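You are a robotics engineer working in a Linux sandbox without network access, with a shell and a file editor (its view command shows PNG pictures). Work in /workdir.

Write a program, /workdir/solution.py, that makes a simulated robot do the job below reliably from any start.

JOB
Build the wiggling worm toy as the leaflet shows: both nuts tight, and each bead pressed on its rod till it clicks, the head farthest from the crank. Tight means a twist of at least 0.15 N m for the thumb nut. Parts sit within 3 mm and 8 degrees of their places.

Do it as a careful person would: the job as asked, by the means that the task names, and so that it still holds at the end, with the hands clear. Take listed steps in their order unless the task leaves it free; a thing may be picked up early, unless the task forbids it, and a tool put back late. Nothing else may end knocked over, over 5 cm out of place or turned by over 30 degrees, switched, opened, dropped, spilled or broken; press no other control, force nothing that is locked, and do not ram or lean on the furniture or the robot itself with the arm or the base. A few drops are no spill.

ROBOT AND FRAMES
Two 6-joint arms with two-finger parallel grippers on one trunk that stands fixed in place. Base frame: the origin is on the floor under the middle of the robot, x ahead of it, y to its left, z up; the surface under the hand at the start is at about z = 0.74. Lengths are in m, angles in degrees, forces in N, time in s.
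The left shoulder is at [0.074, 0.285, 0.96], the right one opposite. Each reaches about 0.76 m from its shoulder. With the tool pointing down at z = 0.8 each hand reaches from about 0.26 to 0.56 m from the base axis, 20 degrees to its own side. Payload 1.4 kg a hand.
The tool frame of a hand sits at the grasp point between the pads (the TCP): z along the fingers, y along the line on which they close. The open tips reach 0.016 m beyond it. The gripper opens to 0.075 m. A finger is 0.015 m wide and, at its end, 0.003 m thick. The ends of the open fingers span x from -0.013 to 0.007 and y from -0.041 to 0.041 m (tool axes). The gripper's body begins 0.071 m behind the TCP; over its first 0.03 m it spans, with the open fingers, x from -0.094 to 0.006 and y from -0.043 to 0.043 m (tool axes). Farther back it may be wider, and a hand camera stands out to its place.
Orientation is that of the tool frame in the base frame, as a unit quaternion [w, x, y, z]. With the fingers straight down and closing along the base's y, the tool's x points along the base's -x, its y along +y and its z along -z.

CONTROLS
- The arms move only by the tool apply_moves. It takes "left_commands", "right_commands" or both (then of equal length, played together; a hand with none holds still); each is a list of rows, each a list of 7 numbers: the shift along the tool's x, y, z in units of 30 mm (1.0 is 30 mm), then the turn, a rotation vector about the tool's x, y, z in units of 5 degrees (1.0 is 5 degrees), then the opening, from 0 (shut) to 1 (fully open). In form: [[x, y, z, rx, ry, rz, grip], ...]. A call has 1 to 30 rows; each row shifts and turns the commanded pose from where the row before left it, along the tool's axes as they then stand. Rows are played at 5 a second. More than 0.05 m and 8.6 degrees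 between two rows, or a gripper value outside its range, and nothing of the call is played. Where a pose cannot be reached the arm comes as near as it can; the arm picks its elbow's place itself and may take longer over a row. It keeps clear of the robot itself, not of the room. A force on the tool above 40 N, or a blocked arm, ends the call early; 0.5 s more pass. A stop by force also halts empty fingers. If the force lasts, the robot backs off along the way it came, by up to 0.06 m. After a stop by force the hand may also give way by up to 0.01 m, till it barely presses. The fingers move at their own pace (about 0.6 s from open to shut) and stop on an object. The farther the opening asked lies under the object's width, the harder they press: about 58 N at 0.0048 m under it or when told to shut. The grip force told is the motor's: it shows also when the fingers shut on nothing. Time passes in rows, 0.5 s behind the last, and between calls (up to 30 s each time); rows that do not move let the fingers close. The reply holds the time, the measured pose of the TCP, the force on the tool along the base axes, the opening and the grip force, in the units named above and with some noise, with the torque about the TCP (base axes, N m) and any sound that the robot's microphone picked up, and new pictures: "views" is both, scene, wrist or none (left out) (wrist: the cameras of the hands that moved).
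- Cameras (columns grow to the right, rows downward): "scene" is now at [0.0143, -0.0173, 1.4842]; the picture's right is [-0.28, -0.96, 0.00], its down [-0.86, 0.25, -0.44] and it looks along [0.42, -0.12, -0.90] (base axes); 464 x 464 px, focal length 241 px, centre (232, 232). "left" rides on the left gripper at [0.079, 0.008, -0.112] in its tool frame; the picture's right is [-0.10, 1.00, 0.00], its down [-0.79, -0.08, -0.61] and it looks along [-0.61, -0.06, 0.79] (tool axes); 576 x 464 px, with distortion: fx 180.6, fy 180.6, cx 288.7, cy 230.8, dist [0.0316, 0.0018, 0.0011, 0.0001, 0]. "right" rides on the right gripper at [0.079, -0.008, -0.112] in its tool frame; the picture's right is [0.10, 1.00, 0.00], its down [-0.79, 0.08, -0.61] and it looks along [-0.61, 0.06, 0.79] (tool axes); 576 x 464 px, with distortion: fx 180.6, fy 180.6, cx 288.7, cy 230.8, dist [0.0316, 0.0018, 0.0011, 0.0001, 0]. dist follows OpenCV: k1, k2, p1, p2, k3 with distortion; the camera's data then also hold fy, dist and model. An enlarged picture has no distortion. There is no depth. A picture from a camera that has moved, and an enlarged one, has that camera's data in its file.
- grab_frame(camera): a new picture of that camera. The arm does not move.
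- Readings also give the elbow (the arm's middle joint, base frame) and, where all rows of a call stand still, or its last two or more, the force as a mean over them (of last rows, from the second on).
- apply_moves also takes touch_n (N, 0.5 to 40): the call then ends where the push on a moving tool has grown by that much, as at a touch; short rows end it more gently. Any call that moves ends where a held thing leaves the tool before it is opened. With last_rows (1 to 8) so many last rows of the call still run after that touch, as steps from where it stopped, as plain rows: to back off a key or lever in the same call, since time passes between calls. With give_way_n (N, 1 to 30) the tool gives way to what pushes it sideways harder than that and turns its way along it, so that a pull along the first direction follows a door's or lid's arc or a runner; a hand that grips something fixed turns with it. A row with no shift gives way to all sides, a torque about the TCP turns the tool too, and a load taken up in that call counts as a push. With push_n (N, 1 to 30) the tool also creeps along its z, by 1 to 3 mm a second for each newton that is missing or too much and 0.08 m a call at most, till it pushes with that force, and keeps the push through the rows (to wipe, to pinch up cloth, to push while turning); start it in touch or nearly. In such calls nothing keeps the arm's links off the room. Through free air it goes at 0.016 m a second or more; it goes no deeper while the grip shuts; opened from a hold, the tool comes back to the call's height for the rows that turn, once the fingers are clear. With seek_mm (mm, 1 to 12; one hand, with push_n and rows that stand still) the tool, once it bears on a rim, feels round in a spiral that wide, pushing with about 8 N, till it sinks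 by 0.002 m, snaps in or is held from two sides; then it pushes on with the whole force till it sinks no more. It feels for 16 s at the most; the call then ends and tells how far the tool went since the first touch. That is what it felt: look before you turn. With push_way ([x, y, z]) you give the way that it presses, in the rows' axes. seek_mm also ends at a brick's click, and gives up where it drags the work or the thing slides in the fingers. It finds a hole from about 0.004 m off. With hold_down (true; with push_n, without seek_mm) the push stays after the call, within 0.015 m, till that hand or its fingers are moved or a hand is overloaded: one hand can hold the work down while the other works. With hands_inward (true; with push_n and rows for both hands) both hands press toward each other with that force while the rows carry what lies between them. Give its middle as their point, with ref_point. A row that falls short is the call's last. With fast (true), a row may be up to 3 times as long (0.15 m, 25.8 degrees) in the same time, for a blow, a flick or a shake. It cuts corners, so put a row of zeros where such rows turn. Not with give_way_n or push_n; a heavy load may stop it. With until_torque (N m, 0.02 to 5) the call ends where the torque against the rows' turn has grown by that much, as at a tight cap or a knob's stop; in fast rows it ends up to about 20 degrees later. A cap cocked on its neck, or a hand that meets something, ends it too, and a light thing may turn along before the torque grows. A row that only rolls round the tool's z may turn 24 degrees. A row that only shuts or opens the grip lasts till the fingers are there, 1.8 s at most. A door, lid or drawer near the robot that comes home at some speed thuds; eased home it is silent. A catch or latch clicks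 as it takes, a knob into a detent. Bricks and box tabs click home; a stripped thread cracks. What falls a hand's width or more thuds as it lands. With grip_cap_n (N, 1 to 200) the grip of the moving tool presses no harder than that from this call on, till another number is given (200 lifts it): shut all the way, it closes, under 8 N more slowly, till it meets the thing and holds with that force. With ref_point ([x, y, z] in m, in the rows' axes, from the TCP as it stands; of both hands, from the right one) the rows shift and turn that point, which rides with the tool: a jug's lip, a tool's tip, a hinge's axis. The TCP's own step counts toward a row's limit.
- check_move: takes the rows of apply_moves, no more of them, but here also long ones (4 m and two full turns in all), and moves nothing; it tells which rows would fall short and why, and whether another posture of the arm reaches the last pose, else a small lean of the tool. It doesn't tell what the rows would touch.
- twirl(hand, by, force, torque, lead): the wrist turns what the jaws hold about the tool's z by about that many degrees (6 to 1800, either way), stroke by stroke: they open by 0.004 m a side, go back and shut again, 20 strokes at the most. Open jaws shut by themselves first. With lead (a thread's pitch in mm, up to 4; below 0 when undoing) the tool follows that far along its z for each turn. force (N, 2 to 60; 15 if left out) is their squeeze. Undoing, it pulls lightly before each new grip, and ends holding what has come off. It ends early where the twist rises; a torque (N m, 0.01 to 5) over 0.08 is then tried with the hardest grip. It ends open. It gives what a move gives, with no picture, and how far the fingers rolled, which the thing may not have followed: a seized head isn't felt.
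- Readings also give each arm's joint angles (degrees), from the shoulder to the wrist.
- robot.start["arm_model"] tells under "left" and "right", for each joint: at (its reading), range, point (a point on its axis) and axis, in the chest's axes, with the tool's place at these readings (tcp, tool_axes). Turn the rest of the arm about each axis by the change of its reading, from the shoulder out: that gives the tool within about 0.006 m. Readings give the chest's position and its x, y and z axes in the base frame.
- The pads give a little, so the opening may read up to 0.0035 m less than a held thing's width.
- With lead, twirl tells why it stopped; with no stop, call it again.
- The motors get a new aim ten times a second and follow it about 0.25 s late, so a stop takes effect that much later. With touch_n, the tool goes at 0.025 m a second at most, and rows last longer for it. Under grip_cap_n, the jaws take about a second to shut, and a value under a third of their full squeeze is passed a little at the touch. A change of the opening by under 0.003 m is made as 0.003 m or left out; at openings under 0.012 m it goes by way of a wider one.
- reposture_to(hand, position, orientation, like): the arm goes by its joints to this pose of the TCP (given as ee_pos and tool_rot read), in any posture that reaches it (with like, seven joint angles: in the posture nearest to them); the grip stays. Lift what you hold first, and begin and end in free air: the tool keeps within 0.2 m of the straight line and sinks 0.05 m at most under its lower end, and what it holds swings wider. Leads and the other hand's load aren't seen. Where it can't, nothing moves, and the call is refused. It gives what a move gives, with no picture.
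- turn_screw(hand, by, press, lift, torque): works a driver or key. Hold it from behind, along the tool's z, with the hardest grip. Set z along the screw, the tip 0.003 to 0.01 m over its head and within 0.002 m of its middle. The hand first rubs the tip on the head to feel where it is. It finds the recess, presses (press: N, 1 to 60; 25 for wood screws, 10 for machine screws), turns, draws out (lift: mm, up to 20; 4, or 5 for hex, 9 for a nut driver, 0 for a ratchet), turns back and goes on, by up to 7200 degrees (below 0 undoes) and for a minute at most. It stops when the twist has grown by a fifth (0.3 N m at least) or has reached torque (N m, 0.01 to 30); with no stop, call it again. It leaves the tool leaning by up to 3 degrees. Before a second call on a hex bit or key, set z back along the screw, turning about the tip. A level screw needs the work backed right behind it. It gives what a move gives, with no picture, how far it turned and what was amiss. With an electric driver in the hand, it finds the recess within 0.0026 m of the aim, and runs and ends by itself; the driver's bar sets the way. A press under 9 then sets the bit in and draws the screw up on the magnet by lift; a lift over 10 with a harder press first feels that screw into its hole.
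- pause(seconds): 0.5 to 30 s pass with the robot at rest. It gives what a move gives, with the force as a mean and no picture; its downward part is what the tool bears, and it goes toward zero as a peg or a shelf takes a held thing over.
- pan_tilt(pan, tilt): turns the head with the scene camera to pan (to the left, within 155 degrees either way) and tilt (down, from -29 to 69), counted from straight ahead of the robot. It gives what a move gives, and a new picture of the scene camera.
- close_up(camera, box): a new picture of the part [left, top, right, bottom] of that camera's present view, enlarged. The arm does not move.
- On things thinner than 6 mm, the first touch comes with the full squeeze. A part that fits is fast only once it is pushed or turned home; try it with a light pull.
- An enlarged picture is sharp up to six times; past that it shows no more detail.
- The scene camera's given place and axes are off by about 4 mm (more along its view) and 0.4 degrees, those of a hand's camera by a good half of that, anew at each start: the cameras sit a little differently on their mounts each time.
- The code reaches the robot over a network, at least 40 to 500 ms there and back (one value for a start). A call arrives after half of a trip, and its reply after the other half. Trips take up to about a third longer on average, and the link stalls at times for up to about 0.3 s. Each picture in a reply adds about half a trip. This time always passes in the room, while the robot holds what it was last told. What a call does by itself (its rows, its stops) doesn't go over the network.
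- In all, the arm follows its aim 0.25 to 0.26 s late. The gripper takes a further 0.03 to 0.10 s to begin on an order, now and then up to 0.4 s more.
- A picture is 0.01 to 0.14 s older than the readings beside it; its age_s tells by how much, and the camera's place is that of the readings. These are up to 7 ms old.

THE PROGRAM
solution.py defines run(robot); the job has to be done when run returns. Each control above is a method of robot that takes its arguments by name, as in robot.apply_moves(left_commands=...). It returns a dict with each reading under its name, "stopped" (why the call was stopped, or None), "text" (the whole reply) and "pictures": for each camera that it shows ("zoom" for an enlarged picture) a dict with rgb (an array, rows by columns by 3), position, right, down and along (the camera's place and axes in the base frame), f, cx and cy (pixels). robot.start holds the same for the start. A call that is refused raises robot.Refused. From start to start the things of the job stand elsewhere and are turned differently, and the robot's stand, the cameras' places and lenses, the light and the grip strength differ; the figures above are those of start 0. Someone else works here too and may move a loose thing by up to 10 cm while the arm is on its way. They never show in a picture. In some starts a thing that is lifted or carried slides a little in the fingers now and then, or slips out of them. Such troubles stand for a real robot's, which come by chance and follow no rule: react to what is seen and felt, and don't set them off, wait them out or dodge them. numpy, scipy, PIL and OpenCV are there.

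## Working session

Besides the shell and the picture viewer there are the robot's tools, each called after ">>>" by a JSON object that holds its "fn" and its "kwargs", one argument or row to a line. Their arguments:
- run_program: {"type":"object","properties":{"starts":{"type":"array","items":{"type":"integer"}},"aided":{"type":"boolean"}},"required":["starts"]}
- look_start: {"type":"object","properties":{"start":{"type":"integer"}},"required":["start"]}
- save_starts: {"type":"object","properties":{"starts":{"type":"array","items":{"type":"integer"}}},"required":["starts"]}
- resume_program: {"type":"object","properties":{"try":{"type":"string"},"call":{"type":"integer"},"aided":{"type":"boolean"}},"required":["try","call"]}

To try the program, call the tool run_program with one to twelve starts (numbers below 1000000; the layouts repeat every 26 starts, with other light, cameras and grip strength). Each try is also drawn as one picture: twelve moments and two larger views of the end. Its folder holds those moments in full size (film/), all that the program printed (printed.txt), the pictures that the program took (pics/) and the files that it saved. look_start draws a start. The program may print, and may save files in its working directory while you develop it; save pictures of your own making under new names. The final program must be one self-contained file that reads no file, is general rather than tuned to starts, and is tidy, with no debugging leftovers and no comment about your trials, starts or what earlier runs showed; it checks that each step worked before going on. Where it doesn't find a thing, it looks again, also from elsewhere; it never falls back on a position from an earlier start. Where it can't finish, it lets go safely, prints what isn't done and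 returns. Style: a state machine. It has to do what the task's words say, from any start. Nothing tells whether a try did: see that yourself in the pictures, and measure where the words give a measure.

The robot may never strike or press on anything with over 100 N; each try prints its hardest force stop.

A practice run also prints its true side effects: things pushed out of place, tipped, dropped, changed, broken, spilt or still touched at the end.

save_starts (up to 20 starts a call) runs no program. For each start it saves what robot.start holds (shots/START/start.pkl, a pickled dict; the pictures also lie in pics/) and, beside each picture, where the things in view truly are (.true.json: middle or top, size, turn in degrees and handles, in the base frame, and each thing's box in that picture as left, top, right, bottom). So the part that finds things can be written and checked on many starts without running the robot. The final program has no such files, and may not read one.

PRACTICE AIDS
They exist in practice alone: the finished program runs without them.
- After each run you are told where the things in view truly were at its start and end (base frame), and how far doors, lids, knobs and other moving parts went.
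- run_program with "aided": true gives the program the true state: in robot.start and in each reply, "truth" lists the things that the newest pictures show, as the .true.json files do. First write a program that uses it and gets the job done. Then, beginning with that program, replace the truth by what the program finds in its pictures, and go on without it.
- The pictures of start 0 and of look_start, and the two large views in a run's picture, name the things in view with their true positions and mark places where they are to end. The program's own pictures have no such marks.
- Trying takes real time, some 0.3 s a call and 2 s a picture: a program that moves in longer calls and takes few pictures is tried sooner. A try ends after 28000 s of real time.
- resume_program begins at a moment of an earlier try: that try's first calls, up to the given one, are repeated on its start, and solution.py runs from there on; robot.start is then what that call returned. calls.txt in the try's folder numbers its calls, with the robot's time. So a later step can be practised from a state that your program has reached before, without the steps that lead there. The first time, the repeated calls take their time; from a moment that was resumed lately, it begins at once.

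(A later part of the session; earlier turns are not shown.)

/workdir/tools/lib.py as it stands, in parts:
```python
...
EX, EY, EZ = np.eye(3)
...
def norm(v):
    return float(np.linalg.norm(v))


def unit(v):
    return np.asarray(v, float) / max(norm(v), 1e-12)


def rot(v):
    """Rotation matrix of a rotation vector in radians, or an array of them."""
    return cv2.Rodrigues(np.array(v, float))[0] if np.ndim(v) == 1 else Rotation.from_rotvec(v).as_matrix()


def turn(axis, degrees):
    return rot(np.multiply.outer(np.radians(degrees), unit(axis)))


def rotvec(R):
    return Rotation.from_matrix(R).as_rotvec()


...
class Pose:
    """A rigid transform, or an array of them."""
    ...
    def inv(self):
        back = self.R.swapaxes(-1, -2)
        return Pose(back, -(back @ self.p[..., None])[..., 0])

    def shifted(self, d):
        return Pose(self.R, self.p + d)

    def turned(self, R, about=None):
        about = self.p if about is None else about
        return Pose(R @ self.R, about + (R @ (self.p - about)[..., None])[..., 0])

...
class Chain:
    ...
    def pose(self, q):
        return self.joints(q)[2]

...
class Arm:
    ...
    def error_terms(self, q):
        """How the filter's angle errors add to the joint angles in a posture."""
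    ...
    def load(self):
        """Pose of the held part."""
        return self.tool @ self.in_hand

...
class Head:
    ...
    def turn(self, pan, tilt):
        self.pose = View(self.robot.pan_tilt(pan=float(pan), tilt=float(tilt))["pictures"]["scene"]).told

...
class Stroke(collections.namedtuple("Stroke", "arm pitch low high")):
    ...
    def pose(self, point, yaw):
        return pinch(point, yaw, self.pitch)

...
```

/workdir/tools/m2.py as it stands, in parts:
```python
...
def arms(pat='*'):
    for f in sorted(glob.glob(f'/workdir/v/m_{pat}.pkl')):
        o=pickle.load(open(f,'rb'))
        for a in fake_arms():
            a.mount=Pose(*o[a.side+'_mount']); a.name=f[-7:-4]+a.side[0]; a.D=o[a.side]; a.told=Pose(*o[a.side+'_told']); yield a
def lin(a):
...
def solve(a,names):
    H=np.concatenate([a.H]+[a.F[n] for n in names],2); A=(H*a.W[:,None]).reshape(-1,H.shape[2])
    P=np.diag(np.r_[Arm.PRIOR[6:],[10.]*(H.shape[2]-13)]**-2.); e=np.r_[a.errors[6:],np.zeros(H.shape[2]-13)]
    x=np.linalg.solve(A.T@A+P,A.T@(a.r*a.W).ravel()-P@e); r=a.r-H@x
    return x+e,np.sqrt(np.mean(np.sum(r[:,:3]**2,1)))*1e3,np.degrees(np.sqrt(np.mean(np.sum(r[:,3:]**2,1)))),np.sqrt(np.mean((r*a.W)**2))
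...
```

```bash
cd /workdir/tools; cat > m3.py <<'E'
from m2 import *
import sys
for a in arms():
    if a.name in sys.argv[1:]:
        q=np.array([d['q'] for d in a.D]); keep=np.r_[True,np.linalg.norm(np.diff(q,axis=0),axis=1)>3]
        D=[d for d,k in zip(a.D,keep) if k]
        lin(a); names=['bty']; x=solve(a,names)[0]; e=np.r_[a.errors[6:],0]
        r=a.r-np.concatenate([a.H,a.F['bty']],2)@(x-e); print(a.name,x,(a.mount.p-a.told.p)*1e3)
        for d,ri in zip(D,r):
            if len(D)<50 or norm(ri[:3])>.003: print(d['n'],d['state'],d['step'],d['q'].round(),ri[:3]*1e3,np.degrees(ri[3:]),round(np.sqrt(np.trace(np.linalg.inv(d['info'])[:3,:3]))*1e3,2))
E
python3 m3.py 209l 216r | cut -c1-160
```

```text
209l [-0.55  0.75 -1.66  7.77 -1.42  0.95  0.06 -0.01  0.    0.53  0.02  0.01 -0.01 -1.04] [-0.76 -0.81  0.14]
16 CALIBRATE  [33. 35. 65. 67. 98. 32.] [ 3.6   0.5  -1.16] [-0.07 -0.15  0.22] 0.38
18 CALIBRATE  [ 51.  37.  77.  29. 107.  25.] [ 2.86  2.33 -0.75] [-0.25  0.09  0.18] 0.27
20 CALIBRATE  [ 38.  55.  40.  59.  74. -41.] [-13.61  -9.76   0.19] [ 0.08  0.21 -1.22] 0.31
150 SCREW [('nut', 0)] [ 35.  51.  48.  63. 116.  62.] [-4.27 -4.46  1.43] [ 0.04  0.51 -0.34] 0.98
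157 SCREW [('nut', 0)] [ 27.  48.  62.  49.  66. -61.] [-5.22 -4.65  0.45] [ 0.12 -0.11 -0.47] 0.19
187 SCREW [('nut', 0)] [ 26.  47.  65.  49.  66. -61.] [-4.13 -3.54  0.33] [ 0.16 -0.18 -0.34] 0.23
217 SCREW [('nut', 0)] [ 25.  45.  68.  48.  65. -63.] [-3.02 -2.97  0.51] [ 0.2  -0.2  -0.23] 0.24
250 TIGHTEN [('nut', 0)] [ 33.  41.  75.  45. 116.  59.] [1.79 4.2  1.79] [-0.94 -0.31  0.11] 2.12
324 TIGHTEN [('nut', 0)] [ 33.  40.  77.  43. 116.  59.] [2.07 3.91 1.92] [-0.92 -0.26  0.12] 1.16
605 INSERT [('rod', 5)] [46. 46. 55. 34. 89. -4.] [ 2.82  1.75 -0.07] [0.01 0.04 0.36] 0.34
608 INSERT [('rod', 5)] [46. 46. 57. 32. 89. -3.] [ 2.58  1.62 -0.18] [0.   0.06 0.26] 0.33
659 INSERT [('rod', 4)] [43. 42. 61. 35. 88. -6.] [ 2.55  1.84 -0.34] [-0.   -0.02  0.34] 0.34
662 INSERT [('rod', 4)] [44. 43. 64. 32. 88. -5.] [2.62 1.83 0.02] [0.05 0.01 0.33] 0.32
692 INSERT [('rod', 3)] [43. 39. 67. 34. 96.  6.] [ 3.02  1.28 -0.12] [-0.08  0.06  0.25] 0.36
767 INSERT [('rod', 1)] [37. 36. 68. 41. 93.  1.] [ 2.87  1.26 -0.35] [-0.05  0.    0.26] 0.32
1261 PRESS [('head', 0)] [27. 44. 53. 65. 87. 70.] [-4.63 -2.47 -0.9 ] [ 0.04 -0.04 -0.4 ] 0.35
1272 PRESS [('head', 0)] [26. 45. 50. 66. 87. 70.] [-6.48 -3.74 -0.54] [ 0.    0.08 -0.55] 0.32
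1545 STRAIGHTEN [] [ 45.  53.  38.  48.  81. -25.] [-11.63  -6.38   0.41] [-0.04  0.26 -0.77] 0.46
1548 STRAIGHTEN [] [ 44.  53.  49.  38.  82. -26.] [-6.53 -3.99  0.16] [ 0.02  0.14 -0.47] 0.39
216r [ 0.62  1.99 -0.93  5.38  0.25  5.88  0.02 -0.07  0.53  0.77  0.01 -0.01 -0.   -1.56] [-2.23 -0.42  6.54]
29 CALIBRATE  [ 55.  12. 113.  20. 107.  25.] [ 3.39 -2.36 -0.05] [-0.07  0.3  -0.37] 0.36
87 APPROACH [('bar', 0)] [ 64.  36. 100.  20.  81. -27.] [ 4.38 -2.32  2.17] [ 0.02  0.01 -0.26] 0.67
91 TAKE [('bar', 0)] [ 63.  39. 100.  14.  79. -26.] [ 3.8  -1.6   2.13] [ 0.07 -0.02 -0.  ] 0.49
95 TAKE [('bar', 0)] [ 63.  36.  99.  20.  80. -27.] [ 3.45 -1.42  1.47] [ 0.01  0.06 -0.07] 0.61
109 INSERT [('bar', 0)] [ 43.  42.  77.  40.  72. -50.] [ 2.53 -1.83  0.99] [-0.07 -0.06 -0.12] 0.14
114 RELEASE [('bar', 0)] [ 43.  41.  73.  46.  71. -50.] [ 2.74 -1.8   0.25] [-0.02 -0.03 -0.08] 0.17
291 APPROACH [('nut', 1)] [61. 44. 86. 46. 79. 59.] [ 5.81 -1.89  2.68] [ 0.02  0.03 -0.05] 0.61
732 INSERT [('grey', 1)] [52. 43. 55. 48. 93.  2.] [ 5.03 -2.66  0.2 ] [ 0.03 -0.08 -0.36] 0.72
736 INSERT [('grey', 1)] [52. 42. 60. 44. 93.  3.] [ 3.78 -2.09 -0.76] [ 0.07 -0.03 -0.14] 0.86
743 INSERT [('grey', 1)] [52. 42. 64. 39. 93.  2.] [ 3.19 -1.34 -0.07] [ 0.08 -0.13 -0.12] 0.97
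748 RELEASE [('grey', 1)] [52. 43. 56. 47. 93.  2.] [ 4.01 -2.33  0.13] [ 0.1  -0.11 -0.28] 0.77
832 TAKE [('grey', 5)] [  2.  51.  83.  17.  56. -57.] [-2.43 -1.79  1.25] [-0.27 -0.32 -0.65] 0.25
842 INSERT [('grey', 5)] [ 38.  12. 105.  19.  76. -22.] [ 1.92 -2.84 -1.56] [-0.07 -0.09 -0.45] 0.46
846 INSERT [('grey', 5)] [ 38.  12. 110.  14.  76. -21.] [ 1.81 -2.9  -1.14] [-0.11 -0.16 -0.51] 0.39
851 INSERT [('grey', 5)] [ 38.  14. 113.   8.  76. -21.] [ 1.46 -2.6  -0.79] [-0.09 -0.21 -0.43] 0.39
856 RELEASE [('grey', 5)] [ 38.  11. 109.  16.  76. -21.] [ 1.82 -2.26 -1.5 ] [-0.08 -0.1  -0.43] 0.4
861 PRESS [('grey', 5)] [ 47.  46.  50.  76.  92. -48.] [ 4.48 -1.73  0.3 ] [ 0.02  0.23 -0.15] 0.44
920 RELEASE [('grey', 7)] [22. 31. 82. 66. 69. 77.] [ 2.79 -1.81 -1.03] [ 0.01  0.03 -0.15] 0.34
925 PRESS [('grey', 7)] [29. 27. 80. 64. 88. 69.] [ 3.3  -2.37 -0.26] [-0.07  0.33 -0.26] 0.36
957 INSERT [('blue', 2)] [ 49.  59.  26.  80.  82. -44.] [-4.57  2.72  0.5 ] [-0.09  0.32  0.32] 0.29
961 INSERT [('blue', 2)] [ 48.  65.  17.  80.  81. -44.] [-9.5   3.36 -1.18] [-0.09  0.45  0.47] 0.25
969 INSERT [('blue', 2)] [ 48.  62.  18.  81.  81. -45.] [-8.94  5.22 -1.39] [0.17 0.14 0.52] 0.31
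973 INSERT [('blue', 2)] [ 47.  63.  21.  81.  80. -45.] [-10.81   7.88  -0.89] [0.25 0.24 0.82] 0.25
984 INSERT [('blue', 2)] [ 48.  61.  25.  81.  79. -45.] [-7.22  6.45 -0.81] [0.29 0.05 0.63] 0.25
988 INSERT [('blue', 2)] [ 48.  62.  23.  81.  81. -44.] [-8.05  5.86 -0.74] [0.32 0.18 0.54] 0.26
992 INSERT [('blue', 2)] [ 48.  64.  18.  81.  81. -45.] [-9.5   5.45 -0.96] [0.25 0.09 0.58] 0.25
1005 INSERT [('blue', 2)] [ 49.  63.  27.  81.  80. -44.] [-6.83  5.42 -0.14] [0.11 0.39 0.67] 0.2
1013 INSERT [('blue', 2)] [ 47.  63.  19.  81.  81. -45.] [-10.42   7.43  -1.12] [0.32 0.06 0.74] 0.28
1020 INSERT [('blue', 2)] [ 48.  68.  14.  84.  79. -44.] [ 0.48 -3.54 -1.5 ] [ 0.45 -0.4  -0.04] 0.23
1024 INSERT [('blue', 2)] [ 47.  63.  22.  81.  79. -45.] [-8.85  6.28 -1.05] [0.25 0.13 0.57] 0.25
1036 INSERT [('blue', 2)] [ 47.  61.  22.  81.  80. -45.] [-8.42  6.71 -1.28] [0.29 0.1  0.61] 0.27
1044 INSERT [('blue', 2)] [ 48.  64.  18.  81.  81. -45.] [-9.46  5.85 -1.32] [0.26 0.03 0.61] 0.26
1050 INSERT [('blue', 2)] [ 48.  60.  21.  81.  81. -45.] [-8.02  5.98 -1.01] [0.3  0.07 0.51] 0.3
1054 INSERT [('blue', 2)] [ 48.  61.  25.  81.  81. -45.] [-6.65  5.51 -0.33] [0.22 0.1  0.56] 0.26
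1063 INSERT [('blue', 2)] [ 48.  59.  33.  77.  80. -45.] [-1.83  3.26 -0.02] [0.23 0.23 0.39] 0.21
1067 INSERT [('blue', 2)] [ 48.  60.  28.  81.  80. -45.] [-3.5   3.95 -0.66] [ 0.32 -0.03  0.39] 0.25
1071 INSERT [('blue', 2)] [ 48.  62.  22.  80.  81. -44.] [-8.24  6.   -1.  ] [0.27 0.15 0.53] 0.26
1075 INSERT [('blue', 2)] [ 48.  58.  30.  80.  80. -44.] [-3.14  2.38  0.37] [0.03 0.33 0.33] 0.25
1079 INSERT [('blue', 2)] [ 48.  63.  17.  83.  81. -44.] [ 2.05 -4.77 -1.19] [ 0.2  -0.39 -0.22] 0.29
1083 INSERT [('blue', 2)] [ 49.  63.  23.  81.  80. -44.] [-10.28   5.31  -5.35] [-0.98  1.31  0.74] 0.21
1088 INSERT [('blue', 2)] [ 47.  66.  17.  82.  81. -45.] [ 0.73 -5.31 -1.83] [ 0.12 -0.22 -0.17] 0.25
1096 INSERT [('blue', 2)] [ 49.  63.  23.  81.  81. -44.] [-8.73  7.16 -0.99] [0.22 0.17 0.78] 0.24
1108 INSERT [('blue', 2)] [ 48.  60.  30.  81.  79. -45.] [-4.06  5.17 -0.75] [0.37 0.01 0.51] 0.24
1112 INSERT [('blue', 2)] [ 47.  64.  17.  81.  81. -45.] [-8.96  5.4  -1.21] [0.35 0.   0.6 ] 0.27
1117 INSERT [('blue', 2)] [ 48.  63.  25.  81.  80. -44.] [-7.85  5.67 -0.55] [0.11 0.35 0.6 ] 0.22
1125 INSERT [('blue', 2)] [ 48.  63.  20.  81.  81. -45.] [-9.13  5.87 -0.96] [0.31 0.08 0.49] 0.26
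1142 INSERT [('blue', 2)] [ 50.  63.  25.  81.  85. -43.] [-4.89  4.15 -0.2 ] [0.34 0.06 0.35] 0.21
1147 SET_DOWN [('blue', 2)] [ 60.  30. 107.  33.  86. -34.] [ 3.74 -2.52  1.14] [ 0.15  0.23 -0.19] 0.26
1150 SET_DOWN [('blue', 2)] [ 61.  34. 108.  28.  86. -32.] [ 4.01 -1.94  1.52] [ 0.09  0.13 -0.17] 0.17
1170 INSERT [('blue', 2)] [ 47.  46.  49.  62.  75. -45.] [ 4.56 -2.6   0.89] [-0.14 -0.11 -0.33] 0.29
1179 INSERT [('blue', 2)] [ 48.  47.  53.  57.  74. -44.] [ 4.89 -2.39  0.84] [-0.09 -0.07 -0.27] 0.24
1193 RELEASE [('blue', 2)] [ 47.  49.  44.  63.  74. -44.] [ 4.56 -1.94  1.07] [-0.11 -0.11 -0.22] 0.28
1198 PRESS [('blue', 2)] [ 55.  51.  42.  70.  94. -70.] [ 5.96 -2.21  0.32] [ 0.06  0.22 -0.22] 0.37
1230 INSERT [('blue', 4)] [ 42.  33.  71.  51.  78. -35.] [ 3.74 -2.58  0.36] [-0.12 -0.05 -0.33] 0.32
1234 INSERT [('blue', 4)] [ 43.  32.  77.  47.  78. -34.] [ 3.66 -2.85 -0.44] [-0.08  0.02 -0.27] 0.29
1246 INSERT [('blue', 4)] [ 43.  32.  80.  42.  78. -34.] [ 3.31 -2.49  0.3 ] [-0.11 -0.06 -0.23] 0.26
1253 RELEASE [('blue', 4)] [ 43.  32.  73.  50.  78. -34.] [ 3.47 -2.52 -0.1 ] [-0.09 -0.02 -0.28] 0.33
1258 PRESS [('blue', 4)] [ 51.  49.  44.  75.  95. -45.] [ 5.03 -1.95  1.07] [ 0.04  0.18 -0.23] 0.34
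1278 EXAMINE [('blue', 6)] [ 58.  21. 118.  27.  83. -37.] [ 2.42 -1.54  0.96] [0.13 0.1  0.01] 0.24
1288 APPROACH [('blue', 6)] [ 58.  18. 126.   8.  82. -22.] [ 3.07 -2.57  0.9 ] [ 0.15  0.02 -0.33] 0.18
1298 TAKE [('blue', 6)] [ 58.  18. 126.   8.  82. -21.] [ 2.41 -2.02  0.36] [ 0.17  0.1  -0.17] 0.18
1312 INSERT [('blue', 6)] [ 35.  24.  87.  48.  71. -56.] [ 2.14 -2.82 -0.33] [-0.   -0.17 -0.28] 0.27
1323 INSERT [('blue', 6)] [ 35.  23.  84.  52.  71. -56.] [ 1.98 -2.37 -0.86] [-0.05 -0.09 -0.26] 0.33
1332 INSERT [('blue', 6)] [ 36.  25.  89.  45.  71. -55.] [ 2.14 -2.45  0.11] [-0.02 -0.14 -0.24] 0.25
1342 PRESS [('blue', 6)] [ 44.  37.  63.  71.  91. -51.] [ 3.88 -2.08  0.54] [ 0.09  0.14 -0.17] 0.46
1413 SET_DOWN [('head', 0)] [ 62.  35. 113. -21.  91.  -4.] [ 2.82 -1.6   2.21] [ 0.09 -0.03 -0.27] 0.07
1417 SET_DOWN [('head', 0)] [ 62.  40. 113. -27.  91.  -3.] [ 3.64 -1.7   2.31] [ 0.06 -0.13 -0.52] 0.22
1423 EXAMINE [('head', 0)] [62. 42. 87. 24. 89. -2.] [ 4.19 -1.17  1.99] [-0.08  0.12 -0.1 ] 0.15
1435 APPROACH [('head', 0)] [62. 40. 94.  6. 90. -2.] [ 4.35 -1.8   1.9 ] [-0.09  0.02 -0.23] 0.12
1439 TAKE [('head', 0)] [62. 43. 96. -0. 90. -3.] [ 3.56 -1.35  2.17] [-0.   -0.07 -0.18] 0.07
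1443 TAKE [('head', 0)] [62. 41. 94.  5. 90. -3.] [ 3.66 -1.58  1.56] [-0.09  0.05 -0.2 ] 0.1
1448 INSERT [('head', 0)] [ 52.  43.  55.  41.  85. -10.] [ 3.85 -1.81  0.64] [ 0.05 -0.1  -0.11] 0.44
1452 INSERT [('head', 0)] [ 52.  43.  61.  37.  86. -10.] [ 4.03 -4.08 -1.2 ] [ 0.33 -0.24 -0.42] 0.65
1457 INSERT [('head', 0)] [ 52.  42.  66.  32.  85. -10.] [ 4.31 -3.62 -1.39] [ 0.41 -0.22 -0.39] 0.79
1462 RELEASE [('head', 0)] [ 52.  42.  58.  40.  85. -10.] [ 4.3  -4.4  -0.85] [ 0.41 -0.31 -0.41] 0.61
1635 FACE [] [ 46.  50.  45.  53.  57. -52.] [ 4.78 -4.13  0.48] [ 0.1  -0.16 -0.5 ] 0.34
1644 FACE [] [55. 36. 72. 27. 98.  6.] [ 5.96 -4.7   0.  ] [ 0.35  0.34 -0.14] 1.64
```

```bash
cd /workdir; tools/l1 041_start216 940 1025 | cut -c1-150; python3 tools/show.py 041_start216 0957_toy 0984_toy c=4 s=0.8 m=0
```

```text
940 CHOOSE [('blue', 2)]; 940 APPROACH ; 940 plan right 0.962 at [130.54 -321.91 12.5] [2. 38. 106. 3. 90. -4.] pitch [28. -0.] ; 944 hole 0.026; 944 
4
```

```bash
cd /workdir; awk -F'[[ ]' '$2>=952 && $2<=1000' runs/041_start216/log.txt | cut -c1-150; grep -n "look" runs/041_start209/log.txt | head -5
```

```text
[952 1397]    look right [0.39 1.25 0.27] [ 0.26 -0.02  0.02] [1125.      1.      0.09  383.    742.  ]
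[953 1397]    in hand [-0.02  0.04 -0.33]  [ 1.7   0.08 -0.91] 0.588 50 0.759
[953 1397] INSERT 
[957 1405]    look right [-10.33   3.42  -2.67] [-0.65  0.54  0.45] [2202.      1.      0.09 1219.    983.  ]
[957 1405]    toy bar [-0.04 -0.07] -0.044 0.507 142
[958 1405]    in hand [ 0.83 -0.06 -1.  ]  [ 2.67  0.2  -2.28] 0.685 85 0.71
[959 1405]    seen rod [0.05 0.38 0.02] [-0.16  0.84  0.01] 0.679 38 sw -0.868
[961 1409]    look right [-10.29   3.02  -2.97] [-0.57  0.57  0.47] [2083.      1.      0.09 1227.    856.  ]
[962 1411]    hover [-1.91 -0.78 14.45]
[963 1412]    miss [-2.28 -2.54 16.04] entry 16.5
[965 1414]    look right [-4.99  3.11 -0.46] [-0.01  0.    0.35] [2140.     1.     0.1 1237.   903. ]
[965 1414]    miss [-4.79  1.06 16.59] entry 16.5
[966 1417]    miss [-1.44 -2.92 15.  ] entry 16.5
[966 1417]    miss [-1.44 -2.92 15.  ] entry 16.5
[969 1418]    look right [-3.84  3.39 -1.12] [-0.03  0.01  0.23] [1989.     1.     0.1 1147.   842. ]
[969 1418]    toy bar [-0.    0.03] -0.035 0.516 160
[970 1418]    in hand [ 0.53  0.09 -0.26]  [-1.47 -0.01  1.17] 0.75 66 0.75
[971 1418]    seen rod [ 0.64 -0.82  0.06] [2.66 1.88 0.02] 0.75 54 sw 0.386
[973 1422]    look right [-6.82  5.4  -0.4 ] [0.05 0.18 0.5 ] [2261.      1.      0.09 1245.   1016.  ]
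[975 1424]    hover [-2.02 -4.75 14.85]
[976 1426]    miss [-4.29 -4.15 13.78] entry 16.5
[977 1427]    miss [-11.87  -7.68   8.2 ] entry 16.5
[978 1429]    miss [-16.37  -9.34   0.98] entry 16.5
[978 1429]    miss [-16.37  -9.34   0.98] entry 16.5
[980 1429]    look right [-5.24  3.45 -0.18] [0.01 0.29 0.35] [2381.      1.      0.07 1306.   1075.  ]
[980 1429]    toy bar [0.15 0.01] 0.095 0.561 128
[981 1429]    in hand [-0.19  0.08 -0.26]  [ 0.89  0.14 -0.4 ] 0.623 48 0.671
[981 1429]    miss [-16.51  -9.42   1.86] entry 16.5
[982 1432]    TEXT right hand out of reach, approached as far as the arm can: row 4 (row 4: joint 4 at its end (1 is at the shoulder); short by 0.007 
[984 1432]    look right [-1.37  2.65 -0.84] [ 0.   -0.26  0.14] [2280.      1.      0.08 1232.   1048.  ]
[984 1432]    toy bar [-0.12 -0.06] -0.036 0.612 156
[985 1432]    in hand [ 0.15 -0.29  0.04]  [-0.16 -0.33 -0.05] 0.74 71 0.722
[986 1432]    seen rod [-0.73  1.22  0.06] [-5.11 -2.62 -0.03] 0.571 4 sw -0.343
[988 1435]    look right [-4.13  2.85 -0.49] [-0.06  0.19  0.2 ] [2223.      1.      0.08 1221.   1002.  ]
[989 1436]    hover [-10.45  -8.14  10.49]
[990 1438]    miss [-2.57  1.58 18.52] entry 16.5
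[992 1440]    look right [-5.19  3.42 -1.01] [-0.21  0.13  0.36] [2157.      1.      0.09 1220.    937.  ]
[992 1440]    miss [-1.48 -5.8  18.15] entry 16.5
[993 1443]    miss [-5.64  1.77 16.78] entry 16.5
[993 1443]    miss [-5.64  1.77 16.78] entry 16.5
[994 1444]    TEXT right hand out of reach, approached as far as the arm can: row 2 (row 2: joint 4 at its end (1 is at the shoulder); short by 0.006 
[996 1444]    look right [ 8.59 -5.84 -1.87] [-0.29 -0.58 -0.43] [2123.      1.      0.08 1179.    944.  ]
[996 1444]    toy bar [0.   0.04] -0.003 0.609 154
[997 1444]    in hand [-0.3   0.19  0.02]  [ 0.37  0.17 -0.1 ] 0.646 64 0.688
[998 1444]    seen rod [ 0.12  0.77 -0.05] [-2.26  0.61 -0.04] 0.7 7 sw -0.236
[1000 1448]    look right [-7.3  5.3 -0.4] [0.04 0.34 0.43] [2119.     1.     0.1 1227.   892. ]
7:[16 21]    look left [-2.62 20.26 -6.71] [2.47 5.84 1.48] [1436.      1.      0.17  439.    997.  ]
8:[18 25]    look left [-3.    1.75 -2.17] [-0.36  0.38 -0.44] [1375.      1.      0.18  527.    848.  ]
9:[20 29]    look left [-21.84  -9.21   2.04] [ 0.26  0.48 -1.47] [1241.      1.      0.06  725.    516.  ]
11:[27 42]    look right [-5.34  5.2   3.59] [ 0.34 -2.13 -3.12] [2361.      1.      0.08  939.   1422.  ]
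12:[29 45]    look right [-0.7   2.13 -0.09] [-0.36  0.11  0.  ] [1017.      1.      0.08  397.    620.  ]
```

View /workdir/v/a.png

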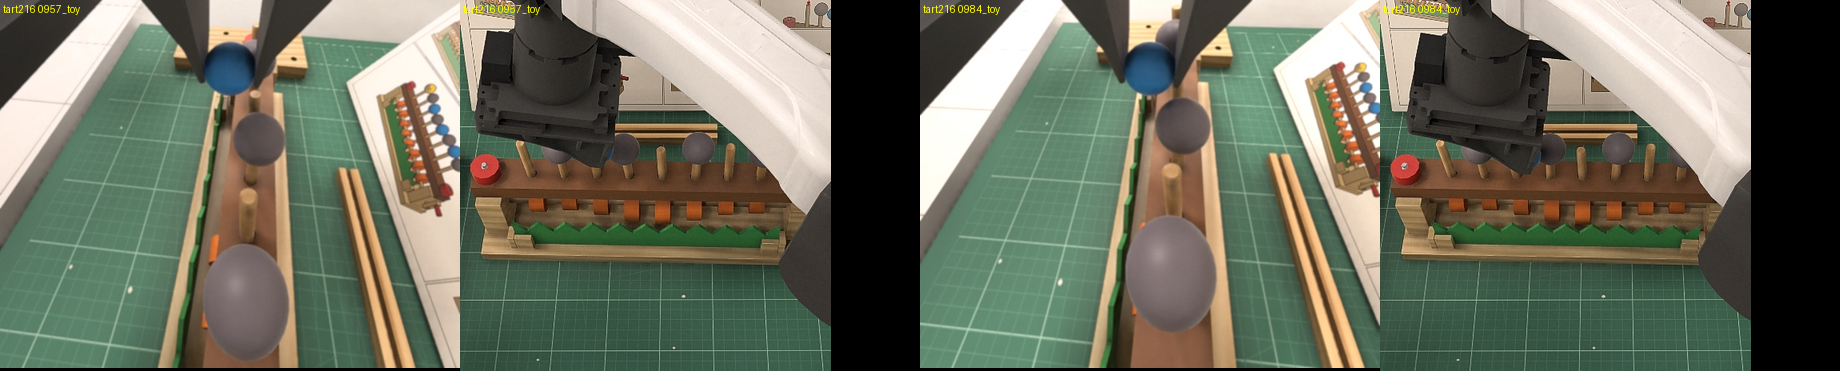

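```bash
cd /workdir/tools; cat > m3.py <<'E'
from m2 import *
import sys
for a in arms():
    if a.name in sys.argv[1:]:
        print(a.name)
        rows=[]
        for d in a.D:
            T=Pose(d['R'],d['p'])@a.mount.inv(); R=a.chain.pose(d['q'])
            az=np.radians(a.chain.sign*d['q'][0]); B=turn(EZ,np.degrees(az))
            rows.append((d['q'][2],d['n'],d['q'].round(),(T.p-R.p)*1e3,np.degrees(rotvec(T.R@R.R.T))@B))
        rows.sort(key=lambda r:r[0]); last=None
        for r in rows:
            if last is None or r[0]-last>2.5: print(*r[1:],round(norm(r[3]),1),round(norm(r[4]),2)); last=r[0]
E
python3 m3.py 209l 216r | cut -c1-160
```

```text
209l
1545 [ 45.  53.  38.  48.  81. -25.] [-14.37  17.69 -21.42] [-1.14  7.14 -0.27] 31.3 7.24
150 [ 35.  51.  48.  63. 116.  62.] [ -9.24  16.48 -11.93] [-1.37  6.71  0.66] 22.3 6.88
1261 [27. 44. 53. 65. 87. 70.] [-10.22  15.12 -10.99] [-1.09  6.61  0.73] 21.3 6.74
1528 [ 33.  42.  56.  51.  74. -35.] [ -7.42  18.95 -15.1 ] [-0.9   6.93  0.79] 25.3 7.04
620 [46. 46. 59. 30. 89. -3.] [  3.33  24.13 -23.47] [-1.06  6.89  0.47] 33.8 6.99
728 [39. 41. 62. 42. 93.  4.] [ -1.26  21.5  -17.47] [-1.11  6.65  0.6 ] 27.7 6.77
187 [ 26.  47.  65.  49.  66. -61.] [-11.02  15.24 -10.89] [-0.86  6.88  0.71] 21.7 6.97
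744 [40. 43. 68. 35. 93.  4.] [ -0.78  22.18 -17.21] [-1.19  6.64  0.67] 28.1 6.78
1538 [ 33.  38.  71.  39.  74. -35.] [ -3.21  20.1  -16.04] [-0.85  6.91  0.85] 25.9 7.01
320 [ 24.  42.  74.  47.  65. -66.] [-6.5  16.85 -9.45] [-0.84  6.74  1.04] 20.4 6.87
808 [33. 33. 76. 36. 91. -2.] [ -2.06  19.33 -15.71] [-1.12  6.61  0.81] 25.0 6.75
813 [34. 34. 80. 31. 90. -2.] [ -1.4   20.12 -15.43] [-1.18  6.67  0.82] 25.4 6.83
655 [23. 38. 85. 17. 95.  6.] [ -3.    16.06 -17.97] [-1.48  6.56  0.52] 24.3 6.74
246 [ 27.  33.  89.  25.  82. -17.] [ -3.94  16.82 -14.57] [-1.18  6.65  0.72] 22.6 6.79
790 [24. 35. 94. 17. 88. -7.] [ -3.09  17.41 -14.4 ] [-1.26  6.55  0.88] 22.8 6.73
601 [18. 31. 99.  3. 92.  0.] [ -2.32  14.59 -19.5 ] [-1.42  6.56  0.54] 24.5 6.73
597 [ 18.  34. 102.  -3.  92.   1.] [ -1.41  14.29 -19.48] [-1.26  6.23  0.62] 24.2 6.39
758 [ 25.  27. 107.  13.  81. -19.] [ -3.03  17.39 -13.63] [-1.2  6.5  0.9] 22.3 6.67
721 [ 22.  20. 111.  15.  94.   5.] [ -3.04  15.81 -15.38] [-1.68  6.26  0.81] 22.3 6.53
717 [ 22.  23. 114.   9.  94.   5.] [ -3.01  14.62 -14.54] [-1.55  6.31  0.67] 20.8 6.53
216r
1020 [ 48.  68.  14.  84.  79. -44.] [ -5.7  -21.85 -11.55] [-0.25  5.96 -5.21] 25.4 7.92
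1133 [ 48.  65.  17.  81.  81. -44.] [ -7.52 -20.41 -13.24] [-0.13  5.97 -5.21] 25.5 7.92
1013 [ 47.  63.  19.  81.  81. -45.] [-18.64 -10.43 -12.13] [ 0.18  6.27 -4.4 ] 24.6 7.66
1071 [ 48.  62.  22.  80.  81. -44.] [-15.8  -12.27 -11.37] [ 0.03  6.33 -4.64] 23.0 7.85
1121 [ 48.  63.  25.  81.  79. -44.] [-13.98 -12.72  -8.89] [-0.43  6.33 -4.72] 20.9 7.91
1067 [ 48.  60.  28.  81.  80. -45.] [-10.06 -14.41  -8.83] [-0.52  6.21 -4.82] 19.7 7.88
1137 [ 50.  59.  31.  81.  84. -43.] [ -5.39 -15.62  -7.68] [-0.72  5.73 -5.  ] 18.2 7.64
1210 [ 56.  51.  41.  71.  94. -70.] [  1.71 -21.63 -12.03] [-0.01  5.29 -5.21] 24.8 7.42
1258 [ 51.  49.  44.  75.  95. -45.] [  0.42 -19.53  -7.  ] [-0.42  5.06 -5.48] 20.8 7.47
873 [ 47.  46.  48.  77.  92. -48.] [ -1.27 -17.86  -5.42] [-0.75  5.28 -5.33] 18.7 7.54
1179 [ 48.  47.  53.  57.  74. -44.] [ -0.04 -19.95 -12.47] [ 0.34  7.09 -5.17] 23.5 8.78
1188 [ 47.  47.  56.  54.  75. -44.] [ -0.48 -19.92 -12.2 ] [ 0.33  7.11 -5.13] 23.4 8.77
1462 [ 52.  42.  58.  40.  85. -10.] [  1.47 -18.8  -18.91] [ 2.07  5.73 -4.69] 26.7 7.69
1452 [ 52.  43.  61.  37.  86. -10.] [  1.4  -18.8  -19.29] [ 2.04  5.75 -4.74] 27.0 7.73
743 [52. 42. 64. 39. 93.  2.] [  0.54 -15.81 -16.16] [ 1.54  5.28 -4.7 ] 22.6 7.24
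1665 [55. 37. 70. 28. 99.  7.] [  5.56 -17.51 -20.51] [ 2.86  5.11 -3.97] 27.5 7.07
114 [ 43.  41.  73.  46.  71. -50.] [ -2.41 -18.36 -11.04] [ 0.26  7.28 -4.94] 21.6 8.8
1409 [ 16.  57.  76.  75.  97. -17.] [ 2.07 -2.54  9.46] [-3.26  3.84 -4.39] 10.0 6.68
1240 [ 43.  32.  78.  45.  78. -33.] [ -1.43 -17.18 -11.3 ] [ 0.7   6.65 -5.17] 20.6 8.45
837 [  2.  48.  82.  21.  56. -57.] [ -6.81  -1.52 -11.69] [ 1.51  8.16 -4.52] 13.6 9.45
300 [62. 45. 84. 47. 80. 58.] [ 10.41 -18.69  -7.24] [-1.55  6.66 -5.12] 22.6 8.54
915 [22. 31. 87. 58. 69. 77.] [ 5.02 -8.94 -4.01] [-0.97  7.02 -5.12] 11.0 8.75
322 [ 30.  23.  93.  51.  75. -64.] [ -4.58 -14.82  -6.33] [-0.11  6.52 -5.37] 16.8 8.45
1439 [62. 43. 96. -0. 90. -3.] [  5.67 -21.23 -19.19] [ 1.89  6.02 -4.45] 29.2 7.73
95 [ 63.  36.  99.  20.  80. -27.] [  4.92 -24.33 -13.61] [ 0.56  6.96 -4.99] 28.3 8.58
1161 [ 12.  38. 102.  13.  88.  -8.] [-4.57 -2.01 -7.89] [ 1.65  5.41 -4.94] 9.3 7.51
943 [  2.  34. 104.   8.  90.  -4.] [ -3.31   3.5  -10.4 ] [ 2.47  5.3  -4.67] 11.5 7.49
1150 [ 61.  34. 108.  28.  86. -32.] [  6.16 -25.05  -5.94] [-0.73  6.11 -5.45] 26.5 8.22
1225 [  6.  29. 112.  13.  92.   0.] [-3.65 -0.16 -8.48] [ 1.74  5.03 -5.14] 9.2 7.4
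1278 [ 58.  21. 118.  27.  83. -37.] [  3.22 -23.09  -6.21] [-0.38  6.24 -5.22] 24.1 8.14
1388 [   7.   18.  122.   37.   79. -104.] [-6.54 -5.44 -3.65] [-0.5   5.68 -5.21] 9.3 7.73
1298 [ 58.  18. 126.   8.  82. -21.] [  3.64 -22.27 -11.69] [ 0.92  6.46 -5.05] 25.4 8.25
1385 [ 12.   4. 145.   5.  94.   6.] [-2.64 -2.38 -7.77] [ 1.67  4.72 -5.03] 8.5 7.09
723 [ 10.  12. 148. -12.  94.   4.] [-1.84 -2.48 -9.51] [ 2.27  4.65 -4.93] 10.0 7.14
1376 [ 12.   3. 153. -16.  97.   5.] [ -0.91  -2.94 -12.89] [ 2.89  4.45 -4.54] 13.3 6.99
```

```bash
cd /workdir/tools; cat > m3.py <<'E'
from m2 import *
import sys,copy
A=[]
for a in arms():
    for d in a.D:
        d['T']=Pose(d['R'],d['p'])@a.mount.inv(); d['qt'],d['spare']=a.chain.solve(d['T'])
    a.all=a.D; a.D=[d for d in a.D if d['spare']>.035]; A.append(lin(a))
print(' '.join(f'{a.name}:{solve(a,[])[1]:.1f}' for a in A))
chosen=[]
for it in range(6):
    s={n:np.sqrt(np.mean([solve(a,chosen+[n])[3]**2 for a in A])) for n in A[0].F if n not in chosen}
    best=sorted(s,key=s.get)[:6]
    print(round(np.sqrt(np.mean([solve(a,chosen)[3]**2 for a in A])),3),[(n,round(s[n],3)) for n in best]); chosen.append(best[0])
names=['bty','btx']
rows=[]
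for a in A:
    x=solve(a,names)[0]; a.x=x
    J=json.load(open(glob.glob(f'/workdir/runs/04[01]_start{a.name[:3]}/pics/000_{a.side}.json')[0])); R=np.array([J[k] for k in('right','down','along')]).T
    q0=a.chain.solve(Pose(R,J['position'])@a.told.inv())[0]
    a.errors[6:]=x[:13]
    def model(q): 
        T=a.chain.pose(q+a.error_terms(q)@a.errors[:-3]); return T.turned(rot(np.radians([x[14],x[13],0])),a.chain.base).shifted(x[10:13])
    print(a.name,x[:10].round(1),x[10:13].round(3)*1e3,x[13:].round(1),'q0',q0.round(),'err0',((model(q0).p-a.chain.pose(q0).p)*1e3).round())
    for d in a.all:
        s=x[10:13]; r=d['T'].p-model(d['q']).p
        rows.append((d['spare'],norm(s),r@unit(s),norm(r),d['qt'][2],s@unit((d['T'].p-a.chain.base)*(1,1,0))))
rows=np.array(rows); rows[:,[0,1,2,3,5]]*=1e3
for lo,hi in((0,8),(8,15),(15,50)):
  for a_,b_ in zip((-20,0,2,4,7,10,15,20,25,35),(0,2,4,7,10,15,20,25,35,500)):
    m=(rows[:,0]>a_)&(rows[:,0]<=b_)&(rows[:,1]>lo)&(rows[:,1]<=hi)
    if m.any(): print('|s|',lo,hi,'spare',a_,b_,m.sum(),'along s',rows[m,2].mean().round(1),'rms',np.sqrt(np.mean(rows[m,3]**2)).round(1))
E
python3 m3.py | cut -c1-200
```

```text
185l:1.1 185r:1.4 189l:1.4 189r:1.3 192l:1.2 192r:1.3 193l:1.0 193r:1.3 194l:1.3 194r:1.4 195l:1.4 195r:0.9 196l:1.1 196r:1.6 197l:1.1 197r:1.6 201l:1.4 201r:1.9 202l:1.4 202r:1.4 203l:1.0 203r:1.5 20
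1.734 [('bty', 1.204), ('r2b', 1.651), ('r1b', 1.673), ('btx', 1.674), ('harm5', 1.694), ('mrx', 1.697)]
1.204 [('mrx', 1.158), ('mtx', 1.158), ('mtz', 1.172), ('l5c', 1.172), ('mry', 1.179), ('harm1', 1.183)]
1.158 [('mtx', 1.111), ('mtz', 1.124), ('l5c', 1.124), ('mry', 1.132), ('harm1', 1.137), ('btx', 1.141)]
1.111 [('harm1', 1.093), ('btx', 1.093), ('harm5', 1.093), ('cm5y', 1.095), ('mrz', 1.097), ('mty', 1.097)]
1.093 [('btx', 1.075), ('harm5', 1.075), ('cm5y', 1.077), ('mty', 1.079), ('mrz', 1.079), ('mry', 1.084)]
1.075 [('harm5', 1.057), ('cm5y', 1.059), ('mty', 1.062), ('mrz', 1.062), ('mtz', 1.066), ('l5c', 1.066)]
185l [ 0.5  1.4  0.4 -0.8  0.8 -2.   0.   0.   0.4  0.6] [-2. -1.  3.] [-1.6 -0.2] q0 [-19.   6.  99.  74.  91. -19.] err0 [-2.  1.  1.]
185r [ 0.4  0.2  0.2 -0.7  1.8  2.3  0.1  0.   0.5  1.1] [-7.  0. -0.] [-1.1 -0. ] q0 [ 9. 15. 88. 77. 90.  9.] err0 [-5. -1.  1.]
189l [ 1.   0.9  0.6 -0.8  2.1  0.3  0.   0.   0.6  1.3] [-6. -5.  2.] [-1.5 -0.3] q0 [-28.   5. 101.  74.  91. -28.] err0 [-6. -4. -0.]
189r [-0.4  0.2 -0.2 -2.  -1.  -1.8  0.   0.   0.3  1.4] [-17.  -5.   1.] [-0.8 -0.1] q0 [10. 15. 88. 77. 90. 10.] err0 [-9. -4.  1.]
192l [ 0.3  0.3  0.2  3.3 -0.4  0.4  0.1  0.   0.4  0.7] [14.  0. -3.] [-1.2 -0.1] q0 [-20.   6.  99.  75.  91. -20.] err0 [ 0. -7.  1.]
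192r [-0.   0.1  0.5 -4.3  0.5 -1.3  0.1 -0.   0.4  1.6] [-19.   1.   2.] [-1. -0.] q0 [13.  9. 90. 81. 90. 13.] err0 [-2.  3.  0.]
193l [ 0.   0.5  0.  -3.3 -0.1  0.2  0.1  0.   0.2  0.3] [-15.  -1.   2.] [-1.1 -0.3] q0 [46. 21. 81. 79. 90. 46.] err0 [ -6. -11.  -0.]
193r [-0.8  0.2  0.2  2.7 -2.1 -0.8  0.   0.   0.5  1.2] [10. -2. -2.] [-0.9 -0.2] q0 [12.  8. 88. 84. 90. 12.] err0 [-3. -2.  1.]
194l [-0.2  1.1  0.  -2.   0.4  1.6  0.   0.   0.4  0.8] [-7.  5.  2.] [-1.4 -0. ] q0 [-24.   6. 100.  74.  91. -23.] err0 [-1.  9.  1.]
194r [ 0.5  0.1  0.2  1.4  1.1 -2.7  0.   0.   0.5  1. ] [10.  7. -2.] [-0.9 -0.1] q0 [17. 15. 88. 77. 90. 17.] err0 [3. 3. 0.]
195l [ 1.6  1.2 -0.8 -2.2  3.1 -6.1  0.   0.1  0.4  0.7] [-12.   0.   4.] [-0.8 -0.1] q0 [28. 10. 94. 76. 90. 28.] err0 [-2.  0.  1.]
195r [-1.   0.5  0.3  1.6 -0.7  0.2  0.   0.1  0.4  1.4] [ 2.  5. -1.] [-1.1 -0.1] q0 [32. 17. 85. 77. 90. 32.] err0 [-4. -2. -1.]
196l [ 0.9  1.2 -0.1 -0.3  1.3  2.   0.   0.   0.5  1. ] [2. 2. 1.] [-1.3 -0.3] q0 [49. 28. 64. 87. 90. 49.] err0 [ 1. -2. -2.]
196r [-0.4  0.8 -0.3  1.6  0.4  1.3  0.   0.   0.7  2.7] [ 5.  1. -1.] [-1.4 -0.1] q0 [  8.   2. 103.  75.  90.   8.] err0 [-1. -1.  2.]
197l [ 0.6  0.9 -0.3  1.3  1.5  3.8  0.   0.   0.3  0.6] [ 6.  2. -1.] [-0.9 -0.2] q0 [30. 13. 91. 76. 90. 29.] err0 [ 2.  3. -0.]
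197r [-0.6  0.5  0.5  0.3 -1.7 -3.5  0.   0.   0.4  2. ] [3. 2. 0.] [-1.2 -0.3] q0 [30. 15. 89. 77. 90. 30.] err0 [-1. -1. -0.]
201l [ 0.   0.   0.  -0.8 -0.7  2.2  0.   0.1  0.3 -0. ] [3. 2. 0.] [-0.8 -0. ] q0 [-23.   6. 100.  74.  91. -23.] err0 [ 5. -1.  0.]
201r [ 0.4  0.8 -0.7 -0.9  1.8  2.9  0.   0.2  0.2  0.9] [ 2. -1.  1.] [-1.1  0.1] q0 [18. 15. 88. 77. 90. 18.] err0 [ 4. -1.  0.]
202l [ 0.2  0.7  0.2  2.  -0.2 -0.8  0.   0.1  0.6  1.7] [12. -3. -1.] [-1.3  0.2] q0 [-35.   5.  96.  79.  91. -35.] err0 [ 4. -9. -0.]
202r [-0.6  1.  -0.4  1.9 -0.8  0.6  0.   0.   0.6  1.9] [ 6. -3. -1.] [-1.1 -0.1] q0 [30. 13. 91. 76. 90. 29.] err0 [ 1. -6.  0.]
203l [ 0.5 -0.3  0.6 -0.5  0.2  3.4  0.1  0.   0.3  1.6] [-0.  3.  1.] [-0.7 -0.2] q0 [-25.   6.  99.  75.  90. -25.] err0 [-1. -1. -0.]
203r [-0.3 -0.2 -0.  -0.7 -1.2 -0.   0.1  0.   0.4  1.3] [-7. -2. -1.] [-0.9 -0.2] q0 [ 4. 13. 91. 76. 90.  4.] err0 [-5. -0.  1.]
204l [-0.2  1.3 -0.2  0.6  0.7 -0.7  0.  -0.   0.7  2.4] [-4.  2.  0.] [-1.1  0.1] q0 [-26.   6. 100.  75.  91. -26.] err0 [-6.  5.  2.]
204r [ 0.3  0.7  0.2  0.9 -0.7 -0.3  0.   0.   0.5  1.2] [4. 3. 0.] [-1.2 -0.1] q0 [13.  9. 87. 84. 90. 13.] err0 [-2.  5.  1.]
208l [ 0.7  1.   0.8  4.6 -0.7 -0.7  0.  -0.   0.9  2.4] [22.  3. -1.] [-1.3  0.4] q0 [46. 20. 81. 78. 90. 45.] err0 [ 2. 15. -3.]
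208r [-0.9  0.5 -0.1 -2.4 -0.4  0.5  0.  -0.   0.8  2.1] [-17.  -1.   1.] [-0.8  0.2] q0 [ 2. 14. 90. 77. 90.  2.] err0 [-6. -4.  1.]
209l [-0.5  0.4 -1.5  6.5 -1.3  1.1  0.   0.3 -0.   0.5] [20.  6. -6.] [-0.8  0.1] q0 [-21.   6. 100.  75.  91. -21.] err0 [-5. -6.  2.]
209r [ 0.  -0.2  0.2 -2.   0.5  3.   0.1  0.   0.4  1.1] [-13.   5.   1.] [-0.8 -0. ] q0 [23.  3. 95. 83. 90. 23.] err0 [-6.  9.  1.]
210l [ 0.7  0.4 -0.   2.7 -0.1 -2.1  0.   0.   0.7  1.8] [15.  0. -1.] [-0.7 -0.1] q0 [46. 21. 80. 79. 90. 46.] err0 [ 3.  7. -0.]
210r [-0.5  0.1  0.1 -0.2  0.1  0.8  0.   0.   0.6  0.9] [-2. -1.  0.] [-0.9  0.1] q0 [26.  8. 91. 81. 90. 26.] err0 [-1. -3.  1.]
212l [-0.7  1.3 -0.7  1.5 -1.4  2.4 -0.   0.2  0.3  0.2] [5. 2. 1.] [-1.   0.2] q0 [41. 10. 86. 84. 90. 40.] err0 [ 0.  3. -0.]
212r [ 0.9  0.1  0.6 -2.1  2.  -0.7  0.   0.   0.5  1.7] [-2.  0.  3.] [-0.8  0.2] q0 [41. 11. 85. 84. 90. 41.] err0 [ 2.  3. -0.]
214l [ 0.2  1.2 -0.1  2.9 -0.8 -0.3  0.   0.1  0.6  1.4] [19.  1.  1.] [-1.3  0.1] q0 [-20.   6. 100.  75.  91. -20.] err0 [ 6. -7.  2.]
214r [ 0.6  0.6 -0.2  1.5  2.  -2.8  0.   0.   0.6  1.7] [9. 1. 0.] [-0.8  0.1] q0 [ 6.  1. 97. 82. 90.  6.] err0 [ 3. -5.  2.]
216l [ 0.4  1.6 -0.7 -0.6  1.1 -2.6  0.   0.   0.5  1.2] [-5.  0. -0.] [-1.7 -0. ] q0 [31. 16. 87. 77. 90. 31.] err0 [-1.  1. -0.]
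216r [ 0.2  0.8 -0.3  4.9  0.4  5.6  0.   0.1  0.5  1.5] [18. -2. -3.] [-1.2  0. ] q0 [28. 11. 94. 75. 90. 28.] err0 [-0. -8.  0.]
217l [ 0.6 -0.8  0.8  0.4  1.9  0.7  0.1  0.   0.3  0.5] [ 2. -4. -1.] [-0.5 -0.1] q0 [-24.   5. 100.  75.  90. -24.] err0 [-5. -4.  0.]
217r [-0.1  0.1  0.2  2.2  0.7  1.6  0.   0.   0.6  1.4] [ 6. -1. -1.] [-0.8  0.1] q0 [10.  6. 89. 85. 90. 10.] err0 [-5. -4.  1.]
224l [0.7 1.  0.1 1.8 0.7 1.8 0.  0.1 0.4 0.6] [12. -0. -0.] [-1.4 -0.2] q0 [-35.   5. 101.  74.  91. -35.] err0 [ 5. -8. -1.]
224r [-0.3 -0.6  0.3  0.6  1.3  0.7  0.   0.   0.6  1.9] [-0.  0. -0.] [-0.1  0.1] q0 [-31.   4.  95.  80.  90. -31.] err0 [-7. -1.  1.]
225l [ 0.1 -0.1 -0.  -0.8  0.1  1.4  0.1  0.   0.2 -0. ] [-2.  4. -2.] [-1.  -0.1] q0 [-23.   6. 100.  74.  91. -23.] err0 [ 1.  4. -0.]
225r [-0.5  0.2  0.7 -1.4 -2.4  1.1  0.  -0.   0.5  1.4] [-1. -0. -0.] [-1.2 -0.2] q0 [ 10.   5. 101.  75.  90.  10.] err0 [1. 5. 0.]
226l [ 0.9  0.7  0.7 -2.6  2.8 -2.1  0.   0.1  0.3  0.4] [-8.  0.  3.] [-1.4 -0.2] q0 [-29.   5. 100.  74.  91. -29.] err0 [-4.  8.  0.]
226r [-0.4  0.1  0.3  1.2 -1.   0.   0.   0.1  0.5  1.4] [ 5.  2. -0.] [-0.8 -0.1] q0 [18. 15. 88. 77. 90. 18.] err0 [-2.  0.  1.]
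231l [-0.   1.   0.9 -3.7  0.6  2.4  0.  -0.   0.3  0.5] [-12.  -1.   4.] [-1.6 -0.2] q0 [-18.   6. 100.  74.  91. -18.] err0 [-1.  3.  0.]
231r [-0.5  0.4  0.8  0.8 -1.4  1.3  0.   0.   0.7  1.5] [ 5. -2. -1.] [-1.5  0. ] q0 [10.  5. 92. 82. 90. 10.] err0 [-2. -0.  0.]
232l [-0.2  1.2  0.1  0.8 -0.7 -1.8  0.   0.   0.3  1.4] [-1.  1. -1.] [-1.7 -0.1] q0 [31. 15. 82. 83. 90. 30.] err0 [-6.  3. -0.]
232r [ 0.2  0.4 -0.2 -4.3  0.1  1.2  0.   0.1  0.6  1.7] [-23.  -1.   3.] [-0.9 -0. ] q0 [33. 19. 84. 79. 90. 32.] err0 [-9. 10.  0.]
|s| 0 8 spare 0 2 5 along s -0.7 rms 1.9
|s| 0 8 spare 2 4 11 along s -0.9 rms 2.2
|s| 0 8 spare 4 7 19 along s -1.2 rms 4.2
|s| 0 8 spare 7 10 24 along s -0.8 rms 1.7
|s| 0 8 spare 10 15 97 along s -0.4 rms 1.4
|s| 0 8 spare 15 20 118 along s 0.1 rms 1.3
|s| 0 8 spare 20 25 123 along s 0.1 rms 1.3
|s| 0 8 spare 25 35 303 along s -0.0 rms 1.3
|s| 0 8 spare 35 500 3126 along s -0.0 rms 1.2
|s| 8 15 spare -20 0 9 along s -2.0 rms 3.6
|s| 8 15 spare 0 2 6 along s -2.3 rms 3.4
|s| 8 15 spare 2 4 4 along s -1.9 rms 2.8
|s| 8 15 spare 4 7 9 along s -0.8 rms 1.9
|s| 8 15 spare 7 10 7 along s 0.4 rms 1.7
|s| 8 15 spare 10 15 13 along s -0.6 rms 1.5
|s| 8 15 spare 15 20 43 along s -0.5 rms 1.5
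|s| 8 15 spare 20 25 36 along s 0.1 rms 1.3
|s| 8 15 spare 25 35 98 along s 0.0 rms 1.2
|s| 8 15 spare 35 500 1458 along s -0.0 rms 1.1
|s| 15 50 spare -20 0 45 along s -13.2 rms 15.6
|s| 15 50 spare 0 2 1 along s -8.4 rms 9.4
|s| 15 50 spare 7 10 4 along s -0.5 rms 0.9
|s| 15 50 spare 10 15 7 along s -5.3 rms 10.7
|s| 15 50 spare 15 20 12 along s -3.0 rms 6.5
|s| 15 50 spare 20 25 12 along s -2.2 rms 4.8
|s| 15 50 spare 25 35 66 along s -0.1 rms 1.4
|s| 15 50 spare 35 500 802 along s -0.0 rms 1.3
```

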